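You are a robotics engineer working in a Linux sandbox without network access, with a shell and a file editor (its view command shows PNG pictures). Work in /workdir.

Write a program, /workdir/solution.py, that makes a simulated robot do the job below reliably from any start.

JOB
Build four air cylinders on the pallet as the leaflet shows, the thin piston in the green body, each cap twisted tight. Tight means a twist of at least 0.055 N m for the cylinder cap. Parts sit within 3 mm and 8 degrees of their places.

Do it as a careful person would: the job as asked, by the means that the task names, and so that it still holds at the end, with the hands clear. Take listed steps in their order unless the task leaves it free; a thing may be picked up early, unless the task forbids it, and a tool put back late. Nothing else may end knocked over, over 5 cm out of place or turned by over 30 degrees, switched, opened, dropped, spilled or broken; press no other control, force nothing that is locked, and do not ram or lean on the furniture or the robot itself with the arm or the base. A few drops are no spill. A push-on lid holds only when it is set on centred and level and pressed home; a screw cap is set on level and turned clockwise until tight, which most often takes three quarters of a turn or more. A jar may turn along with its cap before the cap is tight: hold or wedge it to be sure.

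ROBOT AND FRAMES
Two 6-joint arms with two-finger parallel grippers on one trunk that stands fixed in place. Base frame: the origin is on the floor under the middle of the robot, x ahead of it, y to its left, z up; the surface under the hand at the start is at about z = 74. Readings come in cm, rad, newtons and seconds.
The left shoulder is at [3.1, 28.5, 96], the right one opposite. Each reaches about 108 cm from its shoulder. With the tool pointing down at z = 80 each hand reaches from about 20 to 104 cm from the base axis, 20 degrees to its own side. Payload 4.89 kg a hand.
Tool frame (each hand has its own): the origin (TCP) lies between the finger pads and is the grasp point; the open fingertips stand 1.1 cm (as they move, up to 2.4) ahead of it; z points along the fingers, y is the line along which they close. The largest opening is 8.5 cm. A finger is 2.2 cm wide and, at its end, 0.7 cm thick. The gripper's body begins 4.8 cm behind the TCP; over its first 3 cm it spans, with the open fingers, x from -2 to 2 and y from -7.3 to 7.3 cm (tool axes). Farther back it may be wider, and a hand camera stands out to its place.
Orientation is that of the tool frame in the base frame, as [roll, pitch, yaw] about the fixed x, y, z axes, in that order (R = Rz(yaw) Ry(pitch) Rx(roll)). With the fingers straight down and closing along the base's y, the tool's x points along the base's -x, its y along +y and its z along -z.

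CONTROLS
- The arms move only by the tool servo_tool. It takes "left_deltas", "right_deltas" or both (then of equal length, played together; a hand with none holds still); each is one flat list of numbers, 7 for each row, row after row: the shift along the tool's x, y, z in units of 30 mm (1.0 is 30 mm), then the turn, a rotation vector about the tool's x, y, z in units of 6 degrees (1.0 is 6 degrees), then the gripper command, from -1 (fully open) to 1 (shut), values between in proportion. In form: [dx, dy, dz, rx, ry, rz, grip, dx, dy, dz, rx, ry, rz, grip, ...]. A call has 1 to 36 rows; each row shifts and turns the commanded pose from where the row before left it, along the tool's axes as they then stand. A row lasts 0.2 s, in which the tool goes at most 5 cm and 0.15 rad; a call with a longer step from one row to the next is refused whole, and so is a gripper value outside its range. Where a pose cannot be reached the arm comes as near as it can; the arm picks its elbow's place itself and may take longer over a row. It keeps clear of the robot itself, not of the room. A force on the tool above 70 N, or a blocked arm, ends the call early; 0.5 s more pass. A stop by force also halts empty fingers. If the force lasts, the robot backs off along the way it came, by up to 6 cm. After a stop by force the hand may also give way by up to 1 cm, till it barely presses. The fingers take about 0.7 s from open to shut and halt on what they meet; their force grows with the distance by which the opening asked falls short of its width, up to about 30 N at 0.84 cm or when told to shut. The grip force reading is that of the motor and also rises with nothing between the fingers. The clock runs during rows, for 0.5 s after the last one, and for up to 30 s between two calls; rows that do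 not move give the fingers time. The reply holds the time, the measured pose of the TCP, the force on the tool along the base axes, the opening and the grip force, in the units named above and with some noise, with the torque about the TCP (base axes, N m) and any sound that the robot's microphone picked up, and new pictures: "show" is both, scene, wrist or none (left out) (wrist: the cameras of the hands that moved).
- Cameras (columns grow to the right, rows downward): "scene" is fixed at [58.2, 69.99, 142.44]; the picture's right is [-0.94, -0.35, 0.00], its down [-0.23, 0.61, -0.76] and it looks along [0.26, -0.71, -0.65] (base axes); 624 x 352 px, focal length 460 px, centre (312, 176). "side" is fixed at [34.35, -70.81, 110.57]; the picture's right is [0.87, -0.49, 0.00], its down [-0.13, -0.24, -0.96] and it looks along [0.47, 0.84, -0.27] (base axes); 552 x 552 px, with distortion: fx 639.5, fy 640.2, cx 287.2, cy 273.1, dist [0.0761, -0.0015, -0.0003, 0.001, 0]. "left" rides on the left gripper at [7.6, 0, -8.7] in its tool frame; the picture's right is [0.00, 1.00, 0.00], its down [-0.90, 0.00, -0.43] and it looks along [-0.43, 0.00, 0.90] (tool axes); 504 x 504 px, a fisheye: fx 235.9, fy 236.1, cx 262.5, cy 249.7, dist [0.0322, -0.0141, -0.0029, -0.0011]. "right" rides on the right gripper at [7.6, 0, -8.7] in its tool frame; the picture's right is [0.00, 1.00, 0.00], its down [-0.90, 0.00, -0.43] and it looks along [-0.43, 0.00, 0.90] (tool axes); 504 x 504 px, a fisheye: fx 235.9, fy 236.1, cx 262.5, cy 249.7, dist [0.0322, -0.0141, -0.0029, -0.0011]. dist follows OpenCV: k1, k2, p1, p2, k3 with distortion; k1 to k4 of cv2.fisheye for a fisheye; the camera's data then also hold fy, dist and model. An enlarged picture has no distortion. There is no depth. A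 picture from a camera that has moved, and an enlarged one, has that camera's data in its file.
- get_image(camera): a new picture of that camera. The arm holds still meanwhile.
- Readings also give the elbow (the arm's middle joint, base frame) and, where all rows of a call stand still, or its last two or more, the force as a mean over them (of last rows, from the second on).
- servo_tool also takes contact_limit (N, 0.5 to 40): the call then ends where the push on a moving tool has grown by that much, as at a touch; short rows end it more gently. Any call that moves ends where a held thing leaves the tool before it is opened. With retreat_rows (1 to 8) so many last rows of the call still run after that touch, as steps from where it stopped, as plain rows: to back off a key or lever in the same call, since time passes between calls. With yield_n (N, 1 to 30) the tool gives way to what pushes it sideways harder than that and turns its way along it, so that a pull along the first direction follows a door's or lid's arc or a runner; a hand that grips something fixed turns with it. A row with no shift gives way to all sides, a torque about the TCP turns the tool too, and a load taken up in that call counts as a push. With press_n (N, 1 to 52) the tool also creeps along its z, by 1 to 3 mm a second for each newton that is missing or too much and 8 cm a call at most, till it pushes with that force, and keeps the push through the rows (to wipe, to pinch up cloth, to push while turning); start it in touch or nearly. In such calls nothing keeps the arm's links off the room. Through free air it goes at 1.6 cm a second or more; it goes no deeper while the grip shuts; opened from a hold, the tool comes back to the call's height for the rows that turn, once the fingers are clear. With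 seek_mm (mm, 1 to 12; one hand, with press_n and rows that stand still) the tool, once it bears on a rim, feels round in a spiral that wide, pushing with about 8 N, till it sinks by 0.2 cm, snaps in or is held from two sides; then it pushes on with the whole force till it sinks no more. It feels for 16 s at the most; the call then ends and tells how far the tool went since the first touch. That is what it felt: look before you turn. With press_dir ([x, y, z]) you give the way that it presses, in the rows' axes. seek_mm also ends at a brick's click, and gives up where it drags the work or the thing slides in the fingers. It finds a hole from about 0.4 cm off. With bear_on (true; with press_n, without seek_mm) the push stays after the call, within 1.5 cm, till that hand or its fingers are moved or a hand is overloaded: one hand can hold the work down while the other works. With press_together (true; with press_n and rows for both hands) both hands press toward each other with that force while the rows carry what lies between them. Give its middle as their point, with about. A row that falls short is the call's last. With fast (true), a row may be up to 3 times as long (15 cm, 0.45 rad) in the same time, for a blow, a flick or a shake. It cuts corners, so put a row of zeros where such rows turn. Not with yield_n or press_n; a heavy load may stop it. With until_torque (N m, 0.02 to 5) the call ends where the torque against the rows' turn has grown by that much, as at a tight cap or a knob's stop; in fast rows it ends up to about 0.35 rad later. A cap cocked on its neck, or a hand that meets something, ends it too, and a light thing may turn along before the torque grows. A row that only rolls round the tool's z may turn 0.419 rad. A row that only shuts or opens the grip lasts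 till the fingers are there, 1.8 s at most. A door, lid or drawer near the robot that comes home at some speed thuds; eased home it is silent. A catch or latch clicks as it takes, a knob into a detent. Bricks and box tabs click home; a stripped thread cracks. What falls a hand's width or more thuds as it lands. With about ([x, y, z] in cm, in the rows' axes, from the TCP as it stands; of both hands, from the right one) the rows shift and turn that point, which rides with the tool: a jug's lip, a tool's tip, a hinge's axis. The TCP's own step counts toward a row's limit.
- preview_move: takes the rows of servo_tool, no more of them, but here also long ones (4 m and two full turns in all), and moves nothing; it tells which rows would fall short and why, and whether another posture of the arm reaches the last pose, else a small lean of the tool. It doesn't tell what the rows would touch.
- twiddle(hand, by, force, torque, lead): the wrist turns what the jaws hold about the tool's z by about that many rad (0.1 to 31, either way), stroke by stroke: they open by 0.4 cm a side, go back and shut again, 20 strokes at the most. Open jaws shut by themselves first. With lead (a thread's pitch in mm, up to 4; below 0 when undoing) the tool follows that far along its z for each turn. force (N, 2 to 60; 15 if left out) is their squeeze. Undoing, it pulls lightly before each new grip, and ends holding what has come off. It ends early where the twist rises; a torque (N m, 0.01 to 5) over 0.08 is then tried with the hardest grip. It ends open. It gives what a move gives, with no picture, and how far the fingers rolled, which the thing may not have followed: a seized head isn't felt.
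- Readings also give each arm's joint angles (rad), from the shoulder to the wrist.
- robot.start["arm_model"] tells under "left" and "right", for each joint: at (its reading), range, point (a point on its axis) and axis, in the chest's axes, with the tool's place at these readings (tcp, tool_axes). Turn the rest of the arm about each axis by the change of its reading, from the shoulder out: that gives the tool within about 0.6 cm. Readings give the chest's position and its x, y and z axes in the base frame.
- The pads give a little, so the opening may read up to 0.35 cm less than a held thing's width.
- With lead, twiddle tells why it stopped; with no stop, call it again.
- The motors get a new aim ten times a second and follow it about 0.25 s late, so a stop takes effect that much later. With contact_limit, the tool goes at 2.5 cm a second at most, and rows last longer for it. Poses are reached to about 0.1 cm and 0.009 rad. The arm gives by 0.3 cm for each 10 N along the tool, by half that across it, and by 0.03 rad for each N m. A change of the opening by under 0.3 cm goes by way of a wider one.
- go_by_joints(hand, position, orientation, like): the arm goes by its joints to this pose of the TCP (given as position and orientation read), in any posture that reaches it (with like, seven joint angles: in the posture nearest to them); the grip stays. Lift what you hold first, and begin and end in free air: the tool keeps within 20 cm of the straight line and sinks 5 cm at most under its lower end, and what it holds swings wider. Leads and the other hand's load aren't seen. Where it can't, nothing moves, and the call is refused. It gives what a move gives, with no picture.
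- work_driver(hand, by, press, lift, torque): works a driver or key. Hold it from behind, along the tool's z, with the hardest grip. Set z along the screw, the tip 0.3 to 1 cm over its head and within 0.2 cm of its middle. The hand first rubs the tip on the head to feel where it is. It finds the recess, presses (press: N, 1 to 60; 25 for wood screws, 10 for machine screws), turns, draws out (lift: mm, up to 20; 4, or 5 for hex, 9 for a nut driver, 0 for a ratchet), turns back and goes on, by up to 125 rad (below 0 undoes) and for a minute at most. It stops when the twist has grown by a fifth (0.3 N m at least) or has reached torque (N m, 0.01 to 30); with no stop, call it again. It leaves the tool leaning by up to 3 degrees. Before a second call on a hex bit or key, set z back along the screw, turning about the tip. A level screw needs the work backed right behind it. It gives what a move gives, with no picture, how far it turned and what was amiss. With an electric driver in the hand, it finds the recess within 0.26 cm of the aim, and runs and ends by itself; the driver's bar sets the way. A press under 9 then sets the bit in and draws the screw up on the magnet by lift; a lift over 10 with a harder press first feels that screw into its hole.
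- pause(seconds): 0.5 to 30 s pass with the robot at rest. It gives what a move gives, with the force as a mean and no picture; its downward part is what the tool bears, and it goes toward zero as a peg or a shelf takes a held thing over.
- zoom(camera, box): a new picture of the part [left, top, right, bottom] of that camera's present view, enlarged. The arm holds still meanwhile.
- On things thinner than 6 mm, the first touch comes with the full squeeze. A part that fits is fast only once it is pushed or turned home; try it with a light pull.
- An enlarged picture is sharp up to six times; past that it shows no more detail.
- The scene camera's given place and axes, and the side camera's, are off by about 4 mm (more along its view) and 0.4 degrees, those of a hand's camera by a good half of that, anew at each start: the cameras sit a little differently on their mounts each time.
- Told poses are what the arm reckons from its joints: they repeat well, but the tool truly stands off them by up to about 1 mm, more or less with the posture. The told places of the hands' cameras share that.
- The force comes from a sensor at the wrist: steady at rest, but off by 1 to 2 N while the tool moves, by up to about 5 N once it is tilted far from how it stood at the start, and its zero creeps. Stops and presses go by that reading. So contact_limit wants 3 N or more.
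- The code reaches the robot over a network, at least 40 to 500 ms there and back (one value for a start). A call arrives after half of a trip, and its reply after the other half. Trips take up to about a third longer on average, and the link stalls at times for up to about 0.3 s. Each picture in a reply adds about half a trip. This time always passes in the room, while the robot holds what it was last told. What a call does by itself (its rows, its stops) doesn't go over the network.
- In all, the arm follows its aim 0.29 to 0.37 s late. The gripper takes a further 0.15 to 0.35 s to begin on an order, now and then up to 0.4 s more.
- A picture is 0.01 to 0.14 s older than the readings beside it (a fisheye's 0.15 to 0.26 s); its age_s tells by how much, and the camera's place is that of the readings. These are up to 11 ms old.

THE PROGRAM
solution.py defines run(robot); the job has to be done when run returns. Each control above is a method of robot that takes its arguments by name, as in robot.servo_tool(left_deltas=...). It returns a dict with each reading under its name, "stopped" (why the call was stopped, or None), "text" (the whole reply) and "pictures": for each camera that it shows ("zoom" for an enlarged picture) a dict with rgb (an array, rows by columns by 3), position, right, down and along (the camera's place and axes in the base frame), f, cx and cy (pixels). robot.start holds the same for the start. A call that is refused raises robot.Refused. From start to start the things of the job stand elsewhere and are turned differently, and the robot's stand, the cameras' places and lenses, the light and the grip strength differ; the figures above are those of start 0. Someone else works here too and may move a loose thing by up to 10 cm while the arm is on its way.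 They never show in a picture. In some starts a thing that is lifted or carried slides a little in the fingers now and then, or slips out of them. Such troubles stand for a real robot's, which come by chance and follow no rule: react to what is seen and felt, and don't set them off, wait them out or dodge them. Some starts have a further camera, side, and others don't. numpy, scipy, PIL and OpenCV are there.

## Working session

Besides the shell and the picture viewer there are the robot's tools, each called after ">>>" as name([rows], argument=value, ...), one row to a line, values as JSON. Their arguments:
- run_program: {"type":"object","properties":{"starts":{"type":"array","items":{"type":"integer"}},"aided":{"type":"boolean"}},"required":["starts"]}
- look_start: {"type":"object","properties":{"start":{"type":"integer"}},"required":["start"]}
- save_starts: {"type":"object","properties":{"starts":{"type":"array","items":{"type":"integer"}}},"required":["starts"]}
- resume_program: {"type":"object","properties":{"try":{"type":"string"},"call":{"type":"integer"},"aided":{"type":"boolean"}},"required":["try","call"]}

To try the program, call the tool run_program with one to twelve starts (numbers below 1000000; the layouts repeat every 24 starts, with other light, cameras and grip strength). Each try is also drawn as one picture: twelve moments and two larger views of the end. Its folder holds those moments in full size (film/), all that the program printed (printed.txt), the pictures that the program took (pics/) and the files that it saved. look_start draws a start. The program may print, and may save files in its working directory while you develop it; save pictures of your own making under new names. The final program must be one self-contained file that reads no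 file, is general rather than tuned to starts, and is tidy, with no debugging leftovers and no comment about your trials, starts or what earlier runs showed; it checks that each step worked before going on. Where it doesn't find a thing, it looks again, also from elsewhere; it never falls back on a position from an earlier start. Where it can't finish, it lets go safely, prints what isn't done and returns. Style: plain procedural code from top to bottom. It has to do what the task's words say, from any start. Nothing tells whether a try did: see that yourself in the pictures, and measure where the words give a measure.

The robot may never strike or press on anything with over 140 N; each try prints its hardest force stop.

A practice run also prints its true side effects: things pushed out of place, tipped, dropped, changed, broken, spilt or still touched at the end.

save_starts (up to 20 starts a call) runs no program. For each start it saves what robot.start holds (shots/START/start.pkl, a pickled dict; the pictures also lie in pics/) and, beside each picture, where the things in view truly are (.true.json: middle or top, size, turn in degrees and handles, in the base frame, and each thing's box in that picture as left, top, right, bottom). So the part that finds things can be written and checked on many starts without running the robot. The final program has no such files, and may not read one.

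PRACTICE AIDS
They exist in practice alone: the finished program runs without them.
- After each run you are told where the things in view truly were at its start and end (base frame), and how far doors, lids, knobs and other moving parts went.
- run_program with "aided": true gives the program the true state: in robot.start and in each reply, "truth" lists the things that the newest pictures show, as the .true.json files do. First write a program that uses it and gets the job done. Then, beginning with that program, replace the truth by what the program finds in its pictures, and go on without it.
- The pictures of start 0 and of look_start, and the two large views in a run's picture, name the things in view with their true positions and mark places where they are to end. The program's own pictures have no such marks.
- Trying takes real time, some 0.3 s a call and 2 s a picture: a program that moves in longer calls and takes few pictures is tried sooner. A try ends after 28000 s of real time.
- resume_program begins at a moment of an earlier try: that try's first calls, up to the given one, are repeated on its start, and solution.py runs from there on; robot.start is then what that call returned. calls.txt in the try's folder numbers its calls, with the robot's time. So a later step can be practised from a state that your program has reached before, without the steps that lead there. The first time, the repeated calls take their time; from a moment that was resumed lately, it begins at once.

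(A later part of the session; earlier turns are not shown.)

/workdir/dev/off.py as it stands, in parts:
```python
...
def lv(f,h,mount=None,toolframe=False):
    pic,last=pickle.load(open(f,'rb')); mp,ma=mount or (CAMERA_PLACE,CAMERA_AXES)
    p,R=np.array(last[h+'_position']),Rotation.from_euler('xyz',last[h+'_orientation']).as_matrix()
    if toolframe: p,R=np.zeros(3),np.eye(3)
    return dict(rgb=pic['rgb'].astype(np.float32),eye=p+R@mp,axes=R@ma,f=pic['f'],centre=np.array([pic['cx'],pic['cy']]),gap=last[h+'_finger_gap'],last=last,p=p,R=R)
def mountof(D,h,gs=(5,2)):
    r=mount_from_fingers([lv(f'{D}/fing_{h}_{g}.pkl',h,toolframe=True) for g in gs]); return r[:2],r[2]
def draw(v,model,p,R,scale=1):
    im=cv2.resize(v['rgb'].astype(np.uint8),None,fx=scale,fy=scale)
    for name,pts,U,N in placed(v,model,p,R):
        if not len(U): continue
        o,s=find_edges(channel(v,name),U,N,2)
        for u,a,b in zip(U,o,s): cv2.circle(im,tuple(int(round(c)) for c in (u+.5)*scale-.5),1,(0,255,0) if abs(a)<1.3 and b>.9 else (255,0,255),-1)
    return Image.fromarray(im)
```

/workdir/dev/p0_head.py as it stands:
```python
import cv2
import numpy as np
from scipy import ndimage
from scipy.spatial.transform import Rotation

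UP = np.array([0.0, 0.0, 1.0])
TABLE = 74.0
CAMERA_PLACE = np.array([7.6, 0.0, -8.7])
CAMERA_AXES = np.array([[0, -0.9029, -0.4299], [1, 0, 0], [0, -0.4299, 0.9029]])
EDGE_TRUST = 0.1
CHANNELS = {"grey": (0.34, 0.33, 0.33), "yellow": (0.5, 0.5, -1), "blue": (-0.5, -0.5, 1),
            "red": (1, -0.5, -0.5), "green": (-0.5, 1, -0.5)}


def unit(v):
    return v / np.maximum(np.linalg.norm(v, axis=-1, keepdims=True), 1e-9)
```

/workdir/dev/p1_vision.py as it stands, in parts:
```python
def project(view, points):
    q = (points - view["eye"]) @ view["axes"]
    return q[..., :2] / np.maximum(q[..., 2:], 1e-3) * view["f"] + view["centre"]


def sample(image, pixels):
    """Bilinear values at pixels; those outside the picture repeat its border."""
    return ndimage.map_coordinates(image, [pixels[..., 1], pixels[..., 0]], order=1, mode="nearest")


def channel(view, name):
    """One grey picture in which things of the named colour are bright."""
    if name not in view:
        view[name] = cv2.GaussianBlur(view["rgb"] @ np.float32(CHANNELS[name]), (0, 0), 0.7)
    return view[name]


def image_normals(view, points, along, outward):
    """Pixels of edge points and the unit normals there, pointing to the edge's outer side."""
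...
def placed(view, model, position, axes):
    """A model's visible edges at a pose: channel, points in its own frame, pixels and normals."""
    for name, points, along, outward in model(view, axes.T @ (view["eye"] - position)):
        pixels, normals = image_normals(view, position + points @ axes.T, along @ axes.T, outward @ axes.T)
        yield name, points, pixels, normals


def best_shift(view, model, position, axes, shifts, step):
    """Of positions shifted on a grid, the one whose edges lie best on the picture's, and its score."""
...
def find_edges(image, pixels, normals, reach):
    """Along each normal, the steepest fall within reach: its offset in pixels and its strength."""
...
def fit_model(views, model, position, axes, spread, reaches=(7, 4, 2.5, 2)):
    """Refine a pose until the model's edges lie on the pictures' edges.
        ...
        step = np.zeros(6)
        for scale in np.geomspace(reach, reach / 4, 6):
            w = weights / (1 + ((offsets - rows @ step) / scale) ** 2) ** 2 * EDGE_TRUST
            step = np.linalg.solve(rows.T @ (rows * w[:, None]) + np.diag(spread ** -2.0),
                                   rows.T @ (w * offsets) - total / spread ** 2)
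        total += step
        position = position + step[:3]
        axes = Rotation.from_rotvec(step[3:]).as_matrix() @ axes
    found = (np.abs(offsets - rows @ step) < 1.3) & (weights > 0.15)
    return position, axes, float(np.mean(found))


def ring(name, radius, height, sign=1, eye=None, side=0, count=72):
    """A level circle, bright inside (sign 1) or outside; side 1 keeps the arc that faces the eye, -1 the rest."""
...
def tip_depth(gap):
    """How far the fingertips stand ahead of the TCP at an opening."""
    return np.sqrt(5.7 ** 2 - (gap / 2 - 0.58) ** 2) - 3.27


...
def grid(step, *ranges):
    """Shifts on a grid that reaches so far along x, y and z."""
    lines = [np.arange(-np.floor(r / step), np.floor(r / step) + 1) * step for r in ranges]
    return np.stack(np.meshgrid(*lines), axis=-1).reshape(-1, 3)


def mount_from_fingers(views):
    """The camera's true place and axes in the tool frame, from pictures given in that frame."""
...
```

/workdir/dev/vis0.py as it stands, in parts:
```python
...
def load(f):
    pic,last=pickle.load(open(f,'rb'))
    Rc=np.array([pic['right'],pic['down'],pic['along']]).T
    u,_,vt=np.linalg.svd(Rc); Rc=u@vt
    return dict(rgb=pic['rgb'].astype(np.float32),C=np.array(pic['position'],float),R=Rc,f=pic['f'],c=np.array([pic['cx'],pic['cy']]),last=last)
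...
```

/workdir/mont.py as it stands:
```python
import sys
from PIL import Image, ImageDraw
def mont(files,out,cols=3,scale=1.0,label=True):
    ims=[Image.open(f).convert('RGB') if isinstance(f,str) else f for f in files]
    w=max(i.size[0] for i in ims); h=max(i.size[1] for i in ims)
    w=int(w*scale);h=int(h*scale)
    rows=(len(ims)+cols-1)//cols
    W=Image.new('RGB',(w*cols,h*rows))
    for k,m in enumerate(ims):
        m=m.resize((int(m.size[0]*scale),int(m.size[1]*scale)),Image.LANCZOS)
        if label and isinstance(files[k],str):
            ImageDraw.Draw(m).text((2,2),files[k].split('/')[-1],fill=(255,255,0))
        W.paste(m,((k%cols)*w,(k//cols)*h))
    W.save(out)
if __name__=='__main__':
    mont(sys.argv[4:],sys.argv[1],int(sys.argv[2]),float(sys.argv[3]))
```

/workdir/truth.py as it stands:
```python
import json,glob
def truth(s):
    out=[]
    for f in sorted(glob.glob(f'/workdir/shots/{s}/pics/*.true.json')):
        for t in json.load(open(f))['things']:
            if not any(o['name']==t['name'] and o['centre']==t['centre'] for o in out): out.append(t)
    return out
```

View /workdir/start0/pics/000_scene.png

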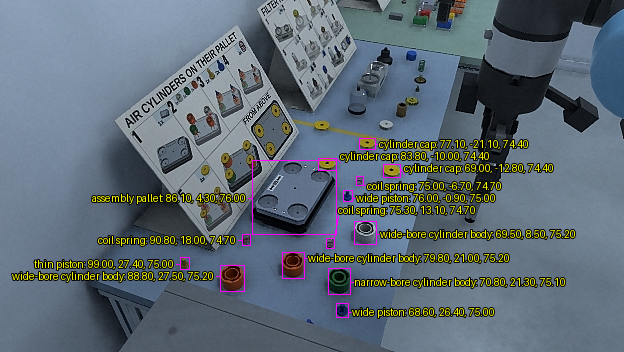

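View /workdir/m.png

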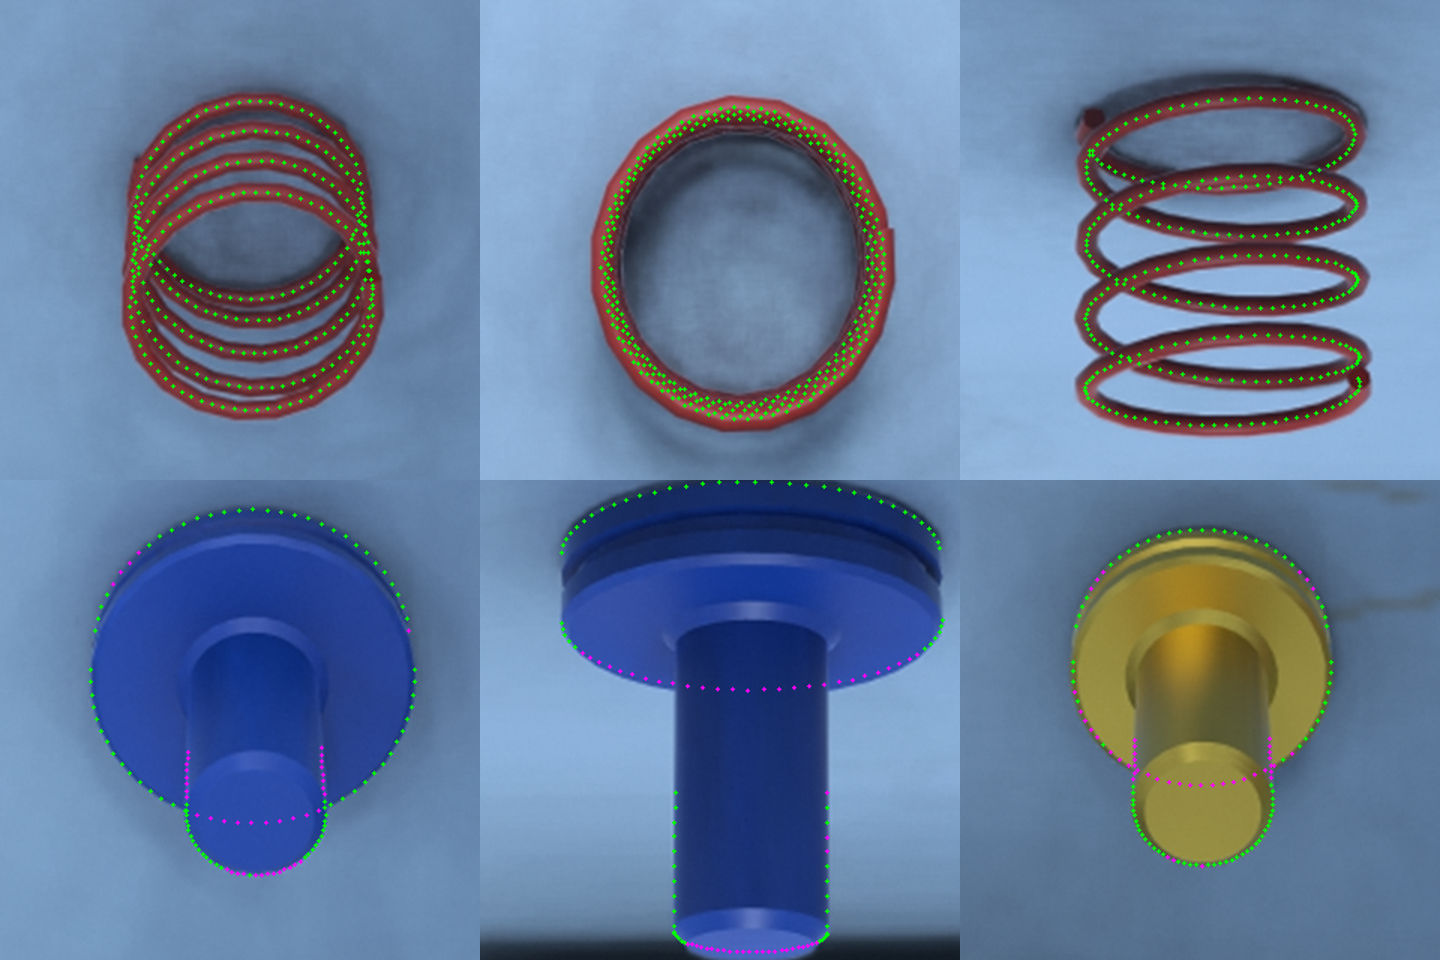

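```bash
cd /workdir && cat dev/e3.py; head -c 2500 runs/007_start1/printed.txt; python3 - <<'E'
import pickle
s=pickle.load(open('shots/2/start.pkl','rb'))
print(s.keys()); print({k:(v if k!='rgb' else v.shape) for k,v in s['pictures']['left'].items()})
print(s['arm_model']['left'])
from truth import truth
for t in truth(2): print(t['name'],t['centre'],t['yaw'])
E
```

```text
def run(robot):
    begin(robot); h="left"
    move(h,[80,10,90],ori(0,0)); note(robot.pause(seconds=0.5))
    p0,R0=pose(h); cmd=np.zeros(3); log=[]
    def go(d,n=1,tail=1,tag="",**k):
        nonlocal cmd
        d=np.array(d,float); cmd=cmd+d
        servo(h,[list(DOWN.T@d/3/n)+[0,0,0,-1]]*n+[[0]*6+[-1]]*tail,**k)
        p,R=pose(h); print(tag,"cmd",cmd,"err",(p-p0-cmd).round(2),"pos",(p-p0).round(2),np.degrees(Rot.from_matrix(R@DOWN.T).as_rotvec()).round(2),S["last"][h+"_joint angles"])
    for k in range(14): go([0.02,0,0],tag="x")
    for k in range(14): go([-0.02,0,0],tag="x")
    for k in range(10): go([0,0.02,0],tag="y")
    for d in ([1,0,0],[-1,0,0],[0,1,0],[0,-1,0],[0,0,1],[0,0,1],[0,0,-1]):
        go(d,tag="away"); go(-np.array(d),tag="back")
    for k in range(8): go([0,0,-0.25],tag="z")
    go([0,0,2],tag="up")
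    for k in range(4): go([0,0,-0.5],n=5,tag="zslow")
    go([0,0,2],tag="up")
    for k in range(4): go([0,0,-0.5],n=2,tag="zcl",contact_limit=5)
    go([0,0,2],tag="up")
    for k in range(4): go([0.02,0,0],n=1,tag="yield",yield_n=10)
    for k in range(4): go([0.0,0,-0.5],n=2,tag="yield",yield_n=10)
x cmd [0.02 0.   0.  ] err [-0.02 -0.01  0.  ] pos [ 0.   -0.01  0.  ] [-0.03 -0.    0.03] [0.241, 0.841, 0.0, 0.991, 1.833, 1.571, 0.241]
x cmd [0.04 0.   0.  ] err [-0.04  0.    0.  ] pos [0. 0. 0.] [-0.03 -0.    0.03] [0.241, 0.841, 0.0, 0.991, 1.833, 1.571, 0.241]
x cmd [0.06 0.   0.  ] err [-0.05  0.    0.  ] pos [0.01 0.   0.  ] [-0.03 -0.    0.03] [0.241, 0.841, 0.0, 0.991, 1.833, 1.571, 0.241]
x cmd [0.08 0.   0.  ] err [ 0.02  0.03 -0.01] pos [ 0.1   0.03 -0.01] [-0.03 -0.    0.03] [0.241, 0.843, 0.0, 0.988, 1.829, 1.571, 0.239]
x cmd [0.1 0.  0. ] err [0.   0.03 0.  ] pos [0.1  0.03 0.  ] [-0.03 -0.    0.03] [0.241, 0.843, 0.0, 0.988, 1.831, 1.571, 0.239]
x cmd [0.12 0.   0.  ] err [-0.02  0.03  0.  ] pos [0.1  0.03 0.  ] [-0.03 -0.    0.03] [0.241, 0.843, 0.0, 0.988, 1.831, 1.571, 0.239]
x cmd [0.14 0.   0.  ] err [-0.04  0.03  0.  ] pos [0.1  0.03 0.  ] [-0.03 -0.    0.03] [0.241, 0.843, 0.0, 0.988, 1.831, 1.571, 0.239]
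x cmd [0.16 0.   0.  ] err [-0.06  0.03  0.  ] pos [0.1  0.03 0.  ] [-0.03 -0.    0.03] [0.241, 0.843, 0.0, 0.988, 1.831, 1.571, 0.239]
x cmd [0.18 0.   0.  ] err [ 0.03 -0.02 -0.01] pos [ 0.21 -0.02 -0.01] [-0.03 -0.    0.03] [0.241, 0.846, 0.0, 0.983, 1.827, 1.571, 0.239]
x cmd [0.2 0.  0. ] err [ 0.01 -0.01  0.  ] pos [ 0.21 -0.01  0.  ] [-0.03 -0.    0.03] [0.241, 0.846, 0.0, 0.983, 1.827, 1.571, 0.239]
x cmd [0.22 0.   0.  ] err [-0.01 -0.01 -0.01] pos [ 0.21 -0.01 -0.01] [-0.03 -0.    0.03] [0.241, 0.846, 0.0, 0.983, 1.827, 1.571, 0.239]
x cmd [0.24 0.   0.  ] err [-0.03 -0.01 -0.01] pos [ 0.21 -0.01 -0.01] [-0.03 -0.    0.03] [0.241, 0.846, 0.0, 0.983, 1.827, 1.571, 0.239]
x cmd [0.26 0.   0.  ] err [0.03 0.02 0.  ] pos [0.29 0.02 0.  ] [-0.03 -0.    0.03] [0.239, 0.848, 0.0, 0.979, 1.826, 1.571, 0.239]
x cmd [0.28 0.   0.  ] err [0.01 0.02 0.01] pos [0.29 0.02 0.01] [-0.03 -0.    0.03] [0.239, 0.848, 0.0, 0.979, 1.826, 1.571, 0.239]
x cmd [0.26 0.   0.  ] err [0.03 0.02 0.01] pos [0.29 0.02 0.01] [-0.03 -0.    0.03] [0.239, 0.848, 0.0, 0.979, 1.826, 1.571, 0.239]
x cmd [0.24 0.   0.  ] err [0.05 0.02 0.01] pos [0.29 0.02 0.01] [-0.03 -0.    0.03] [0.239, 0.848, 0.0, 0.979, 1.826, 1.571, 0.239]
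x cmd [0.22 0.   0.  ] err [-0.02  0.    0.  ] pos [0.2 0.  0. ] [-0.03 -0.    0.03] [0.241, 0.846, 0.0, 0.983, 1.827, 1.571, 0.239]
x cmd [0.2 0.  0. ] err [ 0.01  0.   -0.01] pos [ 0.21  0.   -0.01] [-0.03 -0.    0.03] [0.241, 0.846, 0.0, 0.983, 1.827, 1.571, 0.239]
x cmd [0.18 0.   0.  ] err [ 0.03  0.   -0.01] pos [ 0.21  0.   dict_keys(['stopped', 'text', 'time', 'left_position', 'left_orientation', 'left_ft_force', 'left_ft_torque', 'left_finger_gap', 'left_gripper_force', 'left_joint angles', 'left_elbow', 'right_position', 'right_orientation', 'right_ft_force', 'right_ft_torque', 'right_finger_gap', 'right_gripper_force', 'right_joint angles', 'right_elbow', 'chest position', 'chest axes', 'pictures', 'arm_model'])
{'position': array([ 50.27,  33.15, 116.  ]), 'right': array([-1.e-04,  1.e+00, -7.e-04]), 'down': array([9.023e-01, 4.000e-04, 4.312e-01]), 'along': array([ 4.312e-01, -6.000e-04, -9.023e-01]), 'f': 235.9, 'cx': 262.5, 'cy': 249.7, 'fy': 236.1, 'dist': array([ 0.0322, -0.0141, -0.0029, -0.0011]), 'model': 'fisheye', 'age_s': 0.183, 'rgb': (504, 504, 3)}
{'at': [-0.08936, 0.05271, 0.0, 1.69943, 1.75249, 1.57097, -0.08936], 'range': [[-2.96706, 2.96706], [-1.65806, 1.95477], [0.0, 0.0], [0.03491, 2.86234], [-1.15192, 4.76475], [-2.96706, 2.96706], [-3.05433, 3.05433]], 'point': [[6.0, 42.0, 0.0], [7.23, 28.26, 0.0], [7.23, 28.26, 0.0], [8.29, 41.5, 42.44], [46.7, 44.95, 35.37], [47.83, 32.3, 35.37], [57.79, 33.19, 25.37]], 'axis': [[0.0, 0.0, -1.0], [-0.0893, 0.996, 0.0], [0.0, 0.0, 0.0], [-0.0893, 0.996, 0.0], [0.0893, -0.996, 0.0], [0.996, 0.0893, 0.0003], [-0.0003, -0.0001, 1.0]], 'slides': [False, False, False, False, False, False, False], 'tcp': [57.8, 33.19, 11.17], 'tool_axes': [[-1.0, 0.0, -0.0003], [0.0, 1.0, 0.0001], [0.0003, 0.0001, -1.0]]}
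assembly pallet [80.6, 13.6, 76.0] 3.0
wide-bore cylinder body [69.5, 33.7, 75.2] 104.0
wide piston [83.9, 32.2, 75.0] 144.0
coil spring [64.4, 4.6, 74.7] -112.0
narrow-bore cylinder body [78.3, 32.1, 75.1] -61.0
thin piston [71.0, 22.1, 75.0] -83.0
coil spring [70.0, 12.6, 74.7] -34.0
wide-bore cylinder body [65.3, 22.0, 75.2] -36.0
wide piston [78.3, 41.2, 75.0] 141.0
coil spring [69.8, 1.5, 74.7] -129.0
wide-bore cylinder body [63.3, 35.5, 75.2] -82.0
wide piston [67.4, 8.3, 75.0] 108.0
coil spring [62.3, 14.9, 74.7] 66.0
cylinder cap [67.9, -4.4, 74.4] -3.0
cylinder cap [85.1, -7.2, 74.4] 101.0
cylinder cap [75.6, -4.1, 74.4] -94.0
```

```bash
cd /workdir/dev && python3 - <<'E'
s=open('p1_vision.py').read()
s=s.replace('''        pixels, normals = image_normals(view, position + points @ axes.T, along @ axes.T, outward @ axes.T)
        yield name, points, pixels, normals
''','''        pixels, normals = image_normals(view, position + points @ axes.T, along @ axes.T, outward @ axes.T)
        seen = sample(view["hidden"], pixels) == 0 if "hidden" in view else slice(None)
        yield name, points[seen], pixels[seen], normals[seen]
''')
s=s.replace("return position, axes, float(np.mean(found))","return position, axes, float(np.sum(found) / max(len(found), 20))")
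s+='''def finger_mask(view, position, axes, gap):
    """The part of a hand camera's picture that the fingers cover."""
    mask = np.zeros(view["rgb"].shape[:2], np.uint8)
    tip = tip_depth(gap)
    for s in (-1, 1):
        corners = np.array([[x, s * (gap / 2 + y), tip + z] for x in (-1.15, 1.15)
                            for y, z in ((-0.03, 0.03), (0.75, 0.03), (-0.03, -3.8), (2.4, -3.8), (1.6, -1.5))])
        pixels = project(view, position + corners @ axes.T)
        cv2.fillConvexPoly(mask, cv2.convexHull(np.rint(pixels).astype(np.int32)), 255)
    return mask


'''
open('p1_vision.py','w').write(s)
s=open('p0_head.py').read()
s=s.replace('''

def unit''','''
# Each kind of part: height and radius (cm), and the channel in which it stands out.
PARTS = {"orange body": (2.5, 2.0, "red"), "silver body": (2.5, 2.0, "grey"), "green body": (2.2, 2.0, "green"),
         "wide piston": (2.1, 0.98, "blue"), "thin piston": (2.1, 0.79, "yellow"),
         "spring": (1.45, 0.735, "red"), "cap": (0.8, 2.0, "yellow")}
ROD = 0.385
POCKET_RADIUS = 2.075
PALLET_TOP = 77.97

state = {}


def unit''')
open('p0_head.py','w').write(s)
E
cat > p2_models.py <<'E'
def body_edges(kind, eye):
    top = PARTS[kind][0] - 0.02
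    bore = 0.87 if kind == "green body" else 1.07
    return [ring("grey", 1.24, top, 1), ring("grey", 1.73, top, -1), ring("grey", bore, top, -1)]


def piston_edges(kind, eye):
    _, radius, colour = PARTS[kind]
    name, points, along, outward = ring(colour, radius, 0.39, 1, eye, -1)
    sight = eye - points
    reach = np.clip(-np.sum(points[:, :2] * sight[:, :2], axis=1) / np.sum(sight[:, :2] ** 2, axis=1), 0,
                    1.7 / sight[:, 2])
    clear = np.linalg.norm((points + reach[:, None] * sight)[:, :2], axis=1) > ROD
    edges = [(name, points[clear], along[clear], outward[clear]), ring(colour, radius, 0.03, 1, eye, 1)]
    if np.hypot(eye[0], eye[1]) > 0.42 * eye[2]:
        edges.append(ring(colour, ROD, 2.03, 1, eye, -1, 36))
    return edges


def spring_edges(kind, eye):
    """Both sides of the coiled wire."""
    turns = np.linspace(0, 4.5, 130)
    a = 2 * np.pi * turns
    wire = np.column_stack([0.685 * np.cos(a), 0.685 * np.sin(a), np.interp(turns, [0.55, 3.95], [0.07, 1.4])])
    along = unit(np.gradient(wire, axis=0))
    across = unit(np.cross(along, eye - wire))
    return [("red", wire + 0.05 * s * across, along, s * across) for s in (-1, 1)]


def cap_edges(kind, eye):
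    return [ring("yellow", 2.0, 0.76, 1, count=108), ring("yellow", 0.5, 0.78, -1, count=36)]


def part_model(kind):
    """The edges of a part that stands upright with the middle of its foot at the origin."""
    edges = {"body": body_edges, "piston": piston_edges, "spring": spring_edges, "cap": cap_edges}[kind.split()[-1]]
    return lambda view, eye: edges(kind, eye)


def pocket_model(view, eye):
    return [ring("grey", POCKET_RADIUS, 0, -1)]


def turned(angle):
    return Rotation.from_rotvec(angle * UP).as_matrix()


def fit_part(views, kind, position, axes, reach, spread):
    """Search a part within reach of a position, then fit it: its foot, its axes and the share found."""
    model = part_model(kind)
    spins = np.arange(16) * np.pi / 8 if kind == "spring" else [0.0]
    step = max(0.04, reach / 12)
    shifts = grid(step, reach, reach, 0)
    tries = [(*best_shift(views[0], model, position, axes @ turned(a), shifts, step), a) for a in spins]
    if step > 0.04:
        position = max(tries, key=lambda t: t[1])[0]
        return fit_part(views, kind, position, axes, min(0.4, 2.5 * step), spread)
    position, _, spin = max(tries, key=lambda t: t[1])
    return fit_model(views, model, position, axes @ turned(spin), [*spread, 0.5 if kind == "spring" else 1e-4])


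E
cat > p3_motion.py <<'E'
class Trouble(Exception):
    """A step did not go as it should."""


def call(control, **arguments):
    """Use a control that moves or waits, and keep its readings."""
    state["now"] = getattr(state["robot"], control)(**arguments)
    return state["now"]


def reading(hand, name):
    return np.array(state["now"][f"{hand}_{name}"], float)


def tool_pose(hand):
    return reading(hand, "position"), Rotation.from_euler("xyz", reading(hand, "orientation")).as_matrix()


def tool_axes(yaw, tilt):
    """Fingers down with the camera toward the robot, then leant away from the camera and turned (degrees)."""
    return Rotation.from_euler("yz", [-tilt, yaw], degrees=True).as_matrix() @ np.diag([-1.0, 1.0, -1.0])


def follow(hand, poses, settle=1, **options):
    """Send the tool through poses, one row each. Returns why it stopped early, or None."""
    rows = []
    position, axes = state["aim"][hand]
    for goal, goal_axes in poses + poses[-1:] * settle:
        turn = Rotation.from_matrix(axes.T @ goal_axes).as_rotvec(degrees=True)
        rows.append([*(axes.T @ (goal - position) / 3), *(turn / 6), state["grip"][hand]])
        position, axes = goal, goal_axes
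    for first in range(0, len(rows), 36):
        deltas = np.ravel(rows[first:first + 36]).tolist()
        reply = call("servo_tool", show="none", **{f"{hand}_deltas": deltas}, **options)
        if reply["stopped"]:
            state["aim"][hand] = tool_pose(hand)
            return reply["stopped"]
    state["aim"][hand] = tool_pose(hand) if "press_n" in options else (position, axes)
    return None


def line(start, goal, step=4.0, turn=0.13):
    """Poses along the straight way between two poses."""
    rotation = Rotation.from_matrix(start[1].T @ goal[1]).as_rotvec()
    count = int(np.ceil(max(1, np.linalg.norm(goal[0] - start[0]) / step, np.linalg.norm(rotation) / turn)))
    return [(start[0] + t * (goal[0] - start[0]), start[1] @ Rotation.from_rotvec(t * rotation).as_matrix())
            for t in np.arange(1, count + 1) / count]


def move(hand, position, axes=None, step=4.0, **options):
    """Move in a straight line. After a free move the tracked aim is drawn toward where the tool stands."""
    aim = state["aim"][hand]
    goal = (np.array(position, float), aim[1] if axes is None else axes)
    stopped = follow(hand, line(aim, goal, step), **options)
    if not stopped and not options:
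        stands, stands_axes = tool_pose(hand)
        off = Rotation.from_matrix(goal[1].T @ stands_axes).as_rotvec()
        state["aim"][hand] = (goal[0] + 0.4 * (stands - goal[0]), goal[1] @ Rotation.from_rotvec(0.4 * off).as_matrix())
    return stopped


def set_gap(hand, gap):
    state["grip"][hand] = float(np.clip(1 - 2 * gap / 8.5, -1, 1))
    follow(hand, [state["aim"][hand]], settle=0)
    call("pause", seconds=0.5)
    return float(reading(hand, "finger_gap"))


def look(hand, point, radius):
    """An enlarged picture from a hand's camera of all that lies within radius of a point."""
    position, axes = tool_pose(hand)
    place, mount = state["mount"][hand]
    eye, camera = position + axes @ place, axes @ mount
    lens = state["lens"][hand]
    q = (point - eye) @ camera
    angle = np.arctan2(np.hypot(q[0], q[1]), q[2])
    bent = angle * np.polyval([*lens["dist"][::-1], 1], angle ** 2)
    half = np.clip(lens["f"] * np.arcsin(min(0.9, radius / np.linalg.norm(q))), 32, 200)
    middle = np.clip(lens["f"] * bent * unit(q[:2]) + [lens["cx"], lens["cy"]], half, 503 - half)
    box = np.rint([*(middle - half), *(middle + half)]).astype(int).tolist()
    picture = state["robot"].zoom(camera=hand, box=box)["pictures"]["zoom"]
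    view = {"rgb": picture["rgb"].astype(np.float32), "eye": eye, "axes": camera, "f": picture["f"],
            "centre": np.array([picture["cx"], picture["cy"]]), "gap": float(reading(hand, "finger_gap"))}
    view["hidden"] = finger_mask(view, position, axes, view["gap"])
    return view


def calibrate(hand):
    """Find how the hand's camera sits on its mount from the edges of the finger pads."""
    views = []
    for gap, radius in ((5, 3.85), (2, 2.45)):
        set_gap(hand, gap)
        position, axes = tool_pose(hand)
        view = look(hand, position, radius)
        del view["hidden"]
        views.append({**view, "eye": axes.T @ (view["eye"] - position), "axes": axes.T @ view["axes"]})
    place, mount, found = mount_from_fingers(views)
    if found > 0.6:
        state["mount"][hand] = (place, mount)
    return found > 0.6


def begin(robot):
    state.update(robot=robot, now=robot.start, aim={}, grip={}, mount={}, lens={})
    for hand in ("left", "right"):
        state["aim"][hand] = tool_pose(hand)
        state["grip"][hand] = -1.0
        state["mount"][hand] = (CAMERA_PLACE, CAMERA_AXES)
        state["lens"][hand] = robot.get_image(camera=hand)["pictures"][hand]


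E
cat > dbg.py <<'E'
import pickle
np.set_printoptions(precision=3, suppress=True, linewidth=200)
def extra(r):
    return " | ".join(l for l in r["text"].split("\n") if not l.startswith(("time", "left_", "right_", "chest")))[:420]
def st(h, tag=""):
    r = state["now"]; p, R = tool_pose(h)
    print(tag, "t=%.1f" % r["time"], "p", p, "aim-p", (state["aim"][h][0] - p).round(2), "rpy", np.degrees(r[h + "_orientation"]).round(1), "F", r[h + "_ft_force"], "T", r[h + "_ft_torque"], "gap", r[h + "_finger_gap"], "gf", r[h + "_gripper_force"], extra(r))
def save(v, name):
    pickle.dump({k: (x.astype(np.uint8) if k == "rgb" else x) for k, x in v.items() if k not in CHANNELS}, open(name + ".pkl", "wb"))
    return v
def truths():
    out = []
    for c in ("scene", "left", "right"):
        for t in state["robot"].get_image(camera=c).get("truth", []):
            if not any(o["name"] == t["name"] and o["centre"] == t["centre"] for o in out): out.append(t)
    return out
def tfind(name, P, cam="left"):
    T = state["robot"].get_image(camera=cam)["truth"]
    t = min([t for t in T if name in t["name"]], key=lambda t: np.linalg.norm(np.array(t["centre"][:2]) - P[:2]))
    return t
E
cat > mk2.sh <<'E'
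#!/bin/bash
cat /workdir/dev/p[0-9]_*.py /workdir/dev/dbg.py "$@" > /workdir/solution.py
E
chmod +x mk2.sh
cat >> off.py <<'E'
def ld(f):
    v=pickle.load(open(f,'rb')); v['rgb']=v['rgb'].astype(np.float32); return v
def pil(v): return Image.fromarray(v['rgb'].astype(np.uint8))
E
cat > t5.py <<'E'
from off import *
import time
D='../runs/009_start2'; M,q=mountof(D,'left'); I=np.eye(3); ims=[]
for n,k,P in (('silver','silver body',(65.3,22)),('orange','orange body',(69.5,33.7)),('green','green body',(78.3,32.1)),('wp','wide piston',(67.4,8.3)),('tp','thin piston',(71,22.1)),('sp','spring',(64.4,4.6))):
    for i in (0,1):
        v=lv(f'{D}/{n}_{i}.pkl','left',M); t=time.time()
        p,R,q=fit_part([v],k,np.r_[P,74]+[.5,-.3,0],I,1.0,[1,1,.01,1e-4,1e-4]); t=time.time()-t
        p2,R2,q2=fit_model([v],part_model(k),p,R,[1,1,1,.1,.1,.1])
        print(n,i,p,round(q,2),'%.1fs'%t,'free',p2,np.degrees(R2[:2,2]),round(q2,2))
        if i==0: ims.append(draw(v,part_model(k),p,R))
mont(ims,'../m.png',3,.8)
E
python3 t5.py
```

```text
silver 0 [65.24  21.948 73.999] 0.57 0.0s free [65.29  21.955 73.925] [-0.226 -0.138] 0.61
silver 1 [65.269 21.942 74.   ] 0.52 0.0s free [65.245 21.928 74.056] [0.848 0.423] 0.45
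orange 0 [69.527 33.701 74.   ] 0.59 0.0s free [69.627 33.705 73.896] [-0.915 -0.078] 0.62
orange 1 [69.53 33.67 74.  ] 0.49 0.0s free [69.508 33.678 73.96 ] [ 0.499 -0.203] 0.53
green 0 [78.293 32.1   74.   ] 0.64 0.0s free [78.33  32.101 73.962] [-0.415 -0.029] 0.66
green 1 [78.254 32.128 74.   ] 0.48 0.0s free [78.284 32.126 74.023] [-0.787  0.092] 0.5
wp 0 [67.467  8.351 74.   ] 0.85 0.0s free [67.481  8.353 73.974] [-0.455 -0.221] 0.93
wp 1 [67.479  8.317 74.   ] 1.0 0.0s free [67.479  8.316 73.997] [-0.024  0.053] 1.0
tp 0 [70.973 22.075 74.   ] 0.78 0.0s free [70.997 22.075 73.956] [-0.53   0.012] 0.91
tp 1 [70.995 22.065 74.   ] 1.0 0.0s free [70.995 22.065 74.017] [-0.037  0.026] 1.0
sp 0 [64.428  4.6   74.   ] 0.69 0.4s free [64.404  4.599 74.035] [0.493 0.128] 0.72
sp 1 [64.411  4.609 74.   ] 0.45 0.5s free [64.38   4.589 74.138] [0.951 0.973] 0.42
```

```bash
cd /workdir/dev && cat > t6.py <<'E'
from off import *
D='../runs/009_start2'; M,q=mountof(D,'left'); I=np.eye(3); ims=[]
for i in (0,1):
  for n,k,P in (('silver','silver body',(65.3,22)),('orange','orange body',(69.5,33.7)),('green','green body',(78.3,32.1))):
        v=lv(f'{D}/{n}_{i}.pkl','left',M)
        p,R,q=fit_part([v],k,np.r_[P,74]+[.5,-.3,0],I,1.0,[1,1,.01,1e-4,1e-4])
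        ims.append(draw(v,part_model(k),p,R))
mont(ims,'../m.png',3,1)
E
python3 t6.py
```

```text
(no output)
```

View /workdir/m.png

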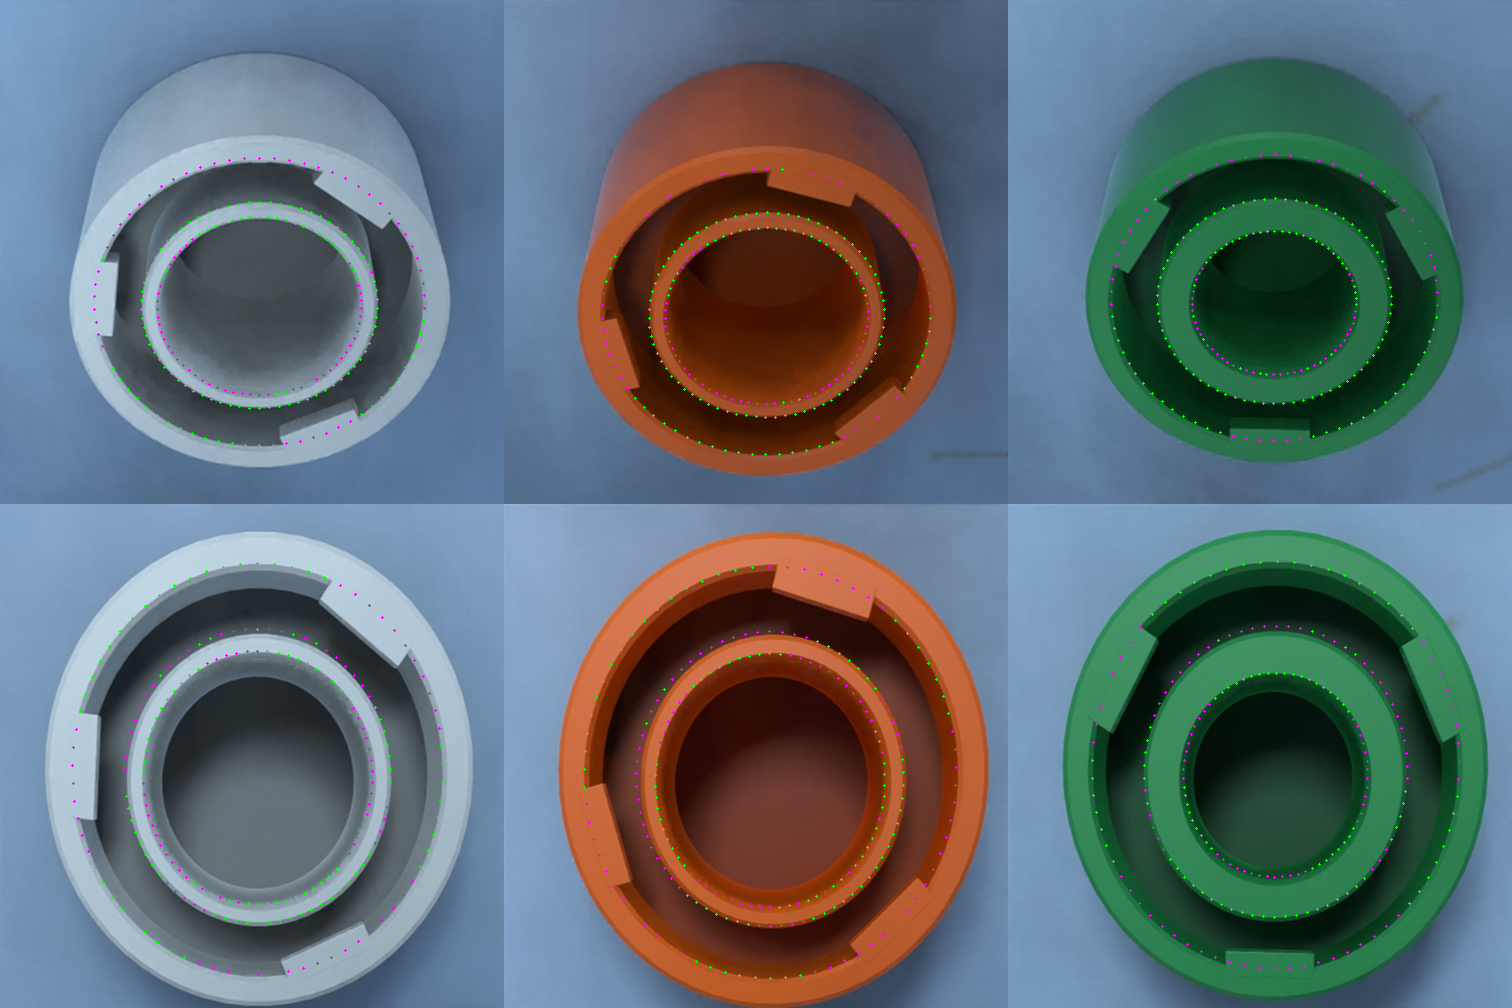

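```bash
cd /workdir/dev && cat > t6.py <<'E'
from off import *
from scipy.optimize import least_squares
D='../runs/009_start2'; M,q=mountof(D,'left'); I=np.eye(3); ims=[]
for n,k,P in (('silver','silver body',(65.3,22)),('orange','orange body',(69.5,33.7)),('green','green body',(78.3,32.1))):
  for i in (1,0):
    v=lv(f'{D}/{n}_{i}.pkl','left',M); H=PARTS[k][0]
    p,R,q=fit_part([v],k,np.r_[P,74]+[.5,-.3,0],I,1.0,[1,1,.01,1e-4,1e-4])
    for r0,sg,ch in ((1.22,1,'grey'),(1.75,-1,'grey'),(.87 if n=='green' else 1.07,-1,'grey'),(2.0,1,'yellow' if n!='green' else 'green')):
        m=lambda v,e:[ring(ch,r0,H,sg,count=120)]
        (nm,pts,U,N),=placed(v,m,p,R); o,s=find_edges(channel(v,nm),U,N,5)
        E=U+o[:,None]*N; d=np.c_[(E-v['centre'])/v['f'],np.ones(len(E))]@v['axes'].T; X=v['eye']+d*((74+H-v['eye'][2])/d[:,2])[:,None]; X=X[:,:2]-p[:2]
        ok=s>1
        f=least_squares(lambda x:np.linalg.norm(X[ok]-x[:2],axis=1)-x[2],[0,0,r0],loss='cauchy',f_scale=.008)
        rr=np.linalg.norm(X,axis=1); print(n,i,r0,'c',f.x[:2]+p[:2],'r %.3f'%f.x[2],'inl %.2f'%np.mean(abs(f.fun)<.012),'r by 45deg',np.array([np.median(np.roll(rr,7)[j*15:j*15+15]) for j in range(8)]).round(2),'s %.0f'%np.median(s))
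E
python3 t6.py
```

```text
silver 1 1.22 c [65.3   21.953] r 1.234 inl 0.76 r by 45deg [1.23 1.23 1.24 1.22 1.2  1.2  1.22 1.25] s 21
silver 1 1.75 c [65.276 21.945] r 1.733 inl 0.75 r by 45deg [1.74 1.74 1.73 1.76 1.73 1.73 1.74 1.73] s 15
silver 1 1.07 c [65.267 21.943] r 1.063 inl 0.62 r by 45deg [1.06 1.06 1.1  1.08 1.06 1.06 1.08 1.1 ] s 14
silver 1 2.0 c [65.304 21.954] r 1.997 inl 1.00 r by 45deg [2.03 2.03 2.01 1.98 1.97 1.96 1.98 2.01] s 5
silver 0 1.22 c [65.223 21.95 ] r 1.233 inl 0.98 r by 45deg [1.22 1.22 1.23 1.25 1.25 1.24 1.23 1.22] s 26
silver 0 1.75 c [65.252 21.95 ] r 1.709 inl 0.98 r by 45deg [1.72 1.72 1.71 1.72 1.7  1.7  1.75 1.72] s 22
silver 0 1.07 c [65.257 21.947] r 1.083 inl 0.85 r by 45deg [1.1  1.1  1.09 1.06 1.07 1.06 1.09 1.09] s 13
silver 0 2.0 c [65.246 21.95 ] r 1.994 inl 1.00 r by 45deg [2.   2.   2.   1.99 1.98 1.99 1.99 2.  ] s 5
orange 1 1.22 c [69.536 33.684] r 1.218 inl 0.80 r by 45deg [1.22 1.23 1.23 1.23 1.22 1.2  1.2  1.22] s 13
orange 1 1.75 c [69.53  33.681] r 1.734 inl 0.70 r by 45deg [1.73 1.75 1.75 1.73 1.74 1.72 1.73 1.74] s 13
orange 1 1.07 c [69.529 33.671] r 1.064 inl 0.62 r by 45deg [1.06 1.07 1.06 1.1  1.07 1.06 1.06 1.08] s 13
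orange 1 2.0 c [69.549 33.703] r 1.995 inl 1.00 r by 45deg [2.01 2.03 2.03 2.01 1.98 1.96 1.96 1.98] s 32
orange 0 1.22 c [69.509 33.704] r 1.233 inl 0.95 r by 45deg [1.22 1.22 1.23 1.25 1.25 1.24 1.23 1.22] s 17
orange 0 1.75 c [69.539 33.703] r 1.712 inl 0.88 r by 45deg [1.72 1.72 1.71 1.71 1.71 1.7  1.74 1.72] s 13
orange 0 1.07 c [69.541 33.703] r 1.086 inl 0.88 r by 45deg [1.09 1.1  1.1  1.07 1.07 1.06 1.09 1.09] s 11
orange 0 2.0 c [69.532 33.704] r 1.992 inl 1.00 r by 45deg [2.   2.   1.99 1.99 1.99 1.98 1.99 1.99] s 23
green 1 1.22 c [78.271 32.118] r 1.218 inl 0.82 r by 45deg [1.24 1.23 1.2  1.2  1.2  1.21 1.22 1.23] s 11
green 1 1.75 c [78.266 32.117] r 1.739 inl 0.73 r by 45deg [1.75 1.74 1.72 1.73 1.73 1.74 1.77 1.75] s 10
green 1 0.87 c [78.259 32.123] r 0.879 inl 0.65 r by 45deg [0.89 0.87 0.9  0.88 0.87 0.88 0.91 0.88] s 13
green 1 2.0 c [78.293 32.124] r 1.999 inl 1.00 r by 45deg [2.04 2.02 1.99 1.97 1.96 1.97 2.   2.03] s 14
green 0 1.22 c [78.28  32.099] r 1.236 inl 0.96 r by 45deg [1.22 1.22 1.23 1.25 1.25 1.25 1.24 1.23] s 13
green 0 1.75 c [78.308 32.099] r 1.717 inl 0.87 r by 45deg [1.73 1.73 1.72 1.71 1.7  1.71 1.76 1.73] s 10
green 0 0.87 c [78.311 32.099] r 0.901 inl 0.90 r by 45deg [0.92 0.91 0.91 0.88 0.89 0.88 0.91 0.91] s 10
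green 0 2.0 c [78.302 32.1  ] r 1.997 inl 1.00 r by 45deg [2.01 2.   2.   1.99 1.99 1.99 2.   2.  ] s 12
```

```bash
cd /workdir/dev && python3 - <<'E'
s=open('p2_models.py').read()
a=s.index('def body_edges'); b=s.index('def piston_edges')
s=s[:a]+'''def body_edges(kind, eye):
    top, radius, colour = PARTS[kind]
    bore = 0.885 if kind == "green body" else 1.075
    return [ring("grey", 1.232, top - 0.03), ring("grey", 1.722, top - 0.01, -1), ring("grey", bore, top - 0.02, -1),
            ring(colour, radius, top - 0.02)]


'''+s[b:]
open('p2_models.py','w').write(s)
s=open('p1_vision.py').read()
s=s.replace("found = (np.abs(offsets - rows @ step) < 1.3) & (weights > 0.15)","""tolerance = max(1.3, 0.02 * views[0]["f"] / np.linalg.norm(views[0]["eye"] - position))
    found = (np.abs(offsets - rows @ step) < tolerance) & (weights > 0.15)""")
open('p1_vision.py','w').write(s)
E
python3 t5.py
cat > x.py <<'E'
I3=np.eye(3)
GRIP={"body":1.4,"piston":.6,"spring":.5,"cap":.35}
def seefit(h,kind,foot,reach,tag,spread=(1,1,.02,1e-4,1e-4),axes=I3):
    H,r,_=PARTS[kind]
    v=save(look(h,foot+axes[:,2]*H*.7,max(r,1)+reach+.7),tag)
    p,R,q=fit_part([v],kind,foot,axes,reach,spread)
    print(' fit',tag,p,'tilt',np.degrees(R[:2,2]).round(1),'q %.2f'%q)
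    return p,R,q
def tcp_for(tip,R,gap): return tip-R[:,2]*tip_depth(gap)
def xpick(h,kind,name,P,R,tag,squeeze=1.0,depth=None):
    H,r,_=PARTS[kind]; w=2*(ROD if 'piston' in kind else r); P=np.array(P,float)
    set_gap(h,2*r+1.2)
    for k in range(4):
        move(h,[P[0],P[1],83],R)
        c=np.array(tfind(name,P,h)["centre"][:2])
        if np.linalg.norm(c-P)<.5: break
        P=c; print('moved',c)
    foot,_,q=seefit(h,kind,np.r_[P,74],.4,tag+'_pre')
    g=tcp_for(foot+UP*(H-(depth or GRIP[kind.split()[-1]])),R,w)
    move(h,g+UP*2.5); move(h,g,step=1); st(h,'at grasp'); print('  err',tool_pose(h)[0]-g)
    p0,R0=tool_pose(h)
    set_gap(h,w-squeeze); st(h,'closed')
    move(h,g+UP*3,step=1.5); move(h,[g[0],g[1],87])
    p1,R1=tool_pose(h); exp=p1+R1@R0.T@(foot-p0)
    f,A,q=seefit(h,kind,exp,.2,tag+'_held',(.1,.1,.1,.03,.03)); print('  held - expected',f-exp); st(h,'lifted')
    return R1.T@(f-p1),R1.T@A
def xlook_pocket(h,P,R,tag):
    move(h,P+UP*11-R[:,0]*-0+[-5,0,0],R)
    v=save(look(h,P,3.2),tag)
    p,sc=best_shift(v,pocket_model,P,I3,grid(.04,.7,.7,0),.04); p,_,q=fit_model([v],pocket_model,p,I3,[1,1,.01,1e-5,1e-5,1e-5]); print(' pocket',p,q)
    return p
def side(h,P,tag):
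    p,R=state['aim'][h]
    move(h,P+[-4,0,6],tool_axes(0,35)); save(look(h,P,3.2),tag); move(h,P+[0,0,8],R)
E
cat > e6.py <<'E'
def run(robot):
    begin(robot); h='left'; R=tool_axes(0,0)
    move(h,[60,25,100],R); print(calibrate(h),state['mount'][h])
    off,A=xpick(h,'silver body','wide-bore',(65.3,22),R,'silver')
    P=xlook_pocket(h,np.array([84.2,8.0,PALLET_TOP]),R,'pocket')
    g=P-R@off
    move(h,g+UP*2); move(h,g+UP*.3,step=.6); st(h,'above'); print('  err',tool_pose(h)[0]-g)
    print(move(h,g-UP*1.5,step=.15,contact_limit=4)); st(h,'contact'); print('  foot',tool_pose(h)[0]+R@off)
    call('pause',seconds=.5); st(h,'rest')
    print(follow(h,[state['aim'][h]]*8,press_n=20)); st(h,'pressed'); print('  foot',tool_pose(h)[0]+R@off)
    for k in range(2):
        print(follow(h,line(state['aim'][h],(state['aim'][h][0],turned(-.2)@state['aim'][h][1]),turn=.05),press_n=[20,5][k])); st(h,'turned')
    set_gap(h,5.2); st(h,'open'); move(h,g+UP*6,R,step=1.5)
    B,_,_=seefit(h,'silver body',P-UP*.5,.5,'seated',(1,1,1,1e-4,1e-4))
    print(tfind('wide-bore',P))
    side(h,P+UP,'seated_side')
    off,A=xpick(h,'wide piston','wide piston',(67.4,8.3),R,'wp')
    move(h,B+[-4,0,11]); B,_,_=seefit(h,'silver body',B,.3,'seated2',(1,1,.05,1e-4,1e-4))
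    g=B+UP*2.5-R@off
    move(h,g+UP*2); move(h,g+UP*.3,step=.6); st(h,'above'); print('  err',tool_pose(h)[0]-g)
    print(move(h,g-UP*2,step=.15,contact_limit=3)); st(h,'contact'); print('  foot',tool_pose(h)[0]+R@off)
    move(h,tool_pose(h)[0]+UP*.1); set_gap(h,1.8); move(h,g+UP*3,step=1.5)
    save(look(h,B+UP*2.5,2.8),'wp_in'); print(tfind('wide piston',P)); side(h,P+UP*2,'wp_side')
    off,A=xpick(h,'spring','spring',(64.4,4.6),R,'sp',squeeze=.4)
    g=B+UP*2.5-R@off
    move(h,g+UP*4); move(h,g+UP*.6,step=.6); st(h,'above'); print('  err',tool_pose(h)[0]-g)
    print(move(h,g-UP*1.5,step=.15,contact_limit=3)); st(h,'contact'); print('  foot',tool_pose(h)[0]+R@off)
    move(h,tool_pose(h)[0]+UP*.1); set_gap(h,2.4); move(h,g+UP*3,step=1.5)
    save(look(h,B+UP*2.5,2.8),'sp_in'); print(tfind('spring',P)); side(h,P+UP*2,'sp_side')
    off,A=xpick(h,'cap','cap',(67.9,-4.4),R,'cap')
    g=B+UP*2.5-R@off
    move(h,g+UP*4); move(h,g+UP*.6,step=.6); st(h,'above'); print('  err',tool_pose(h)[0]-g, 'g',g,'off',off,'B',B)
E
./mk2.sh x.py e6.py
```

```text
silver 0 [65.256 21.951 73.999] 0.84 0.0s free [65.262 21.949 73.972] [0.234 0.046] 0.74
silver 1 [65.304 21.954 74.   ] 0.69 0.0s free [65.385 21.952 74.001] [-2.179  0.052] 0.71
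orange 0 [69.54  33.702 73.999] 0.83 0.1s free [69.566 33.702 73.961] [-0.019  0.066] 0.74
orange 1 [69.55  33.703 74.   ] 0.68 0.1s free [69.57  33.798 73.998] [-0.556 -2.54 ] 0.72
green 0 [78.312 32.1   73.999] 0.73 0.1s free [78.312 32.097 73.996] [0.039 0.102] 0.72
green 1 [78.293 32.124 74.001] 0.67 0.1s free [78.528 32.163 74.03 ] [-7.115 -1.168] 0.78
wp 0 [67.467  8.351 74.   ] 0.99 0.0s free [67.481  8.353 73.974] [-0.455 -0.221] 1.0
wp 1 [67.479  8.317 74.   ] 1.0 0.0s free [67.479  8.316 73.997] [-0.024  0.053] 1.0
tp 0 [70.973 22.075 74.   ] 0.91 0.0s free [70.997 22.075 73.956] [-0.53   0.012] 0.94
tp 1 [70.995 22.065 74.   ] 1.0 0.0s free [70.995 22.065 74.017] [-0.037  0.026] 1.0
sp 0 [64.428  4.6   74.   ] 0.81 0.5s free [64.404  4.599 74.035] [0.493 0.128] 0.8
sp 1 [64.411  4.609 74.   ] 0.64 0.5s free [64.38   4.589 74.138] [0.951 0.973] 0.63
```

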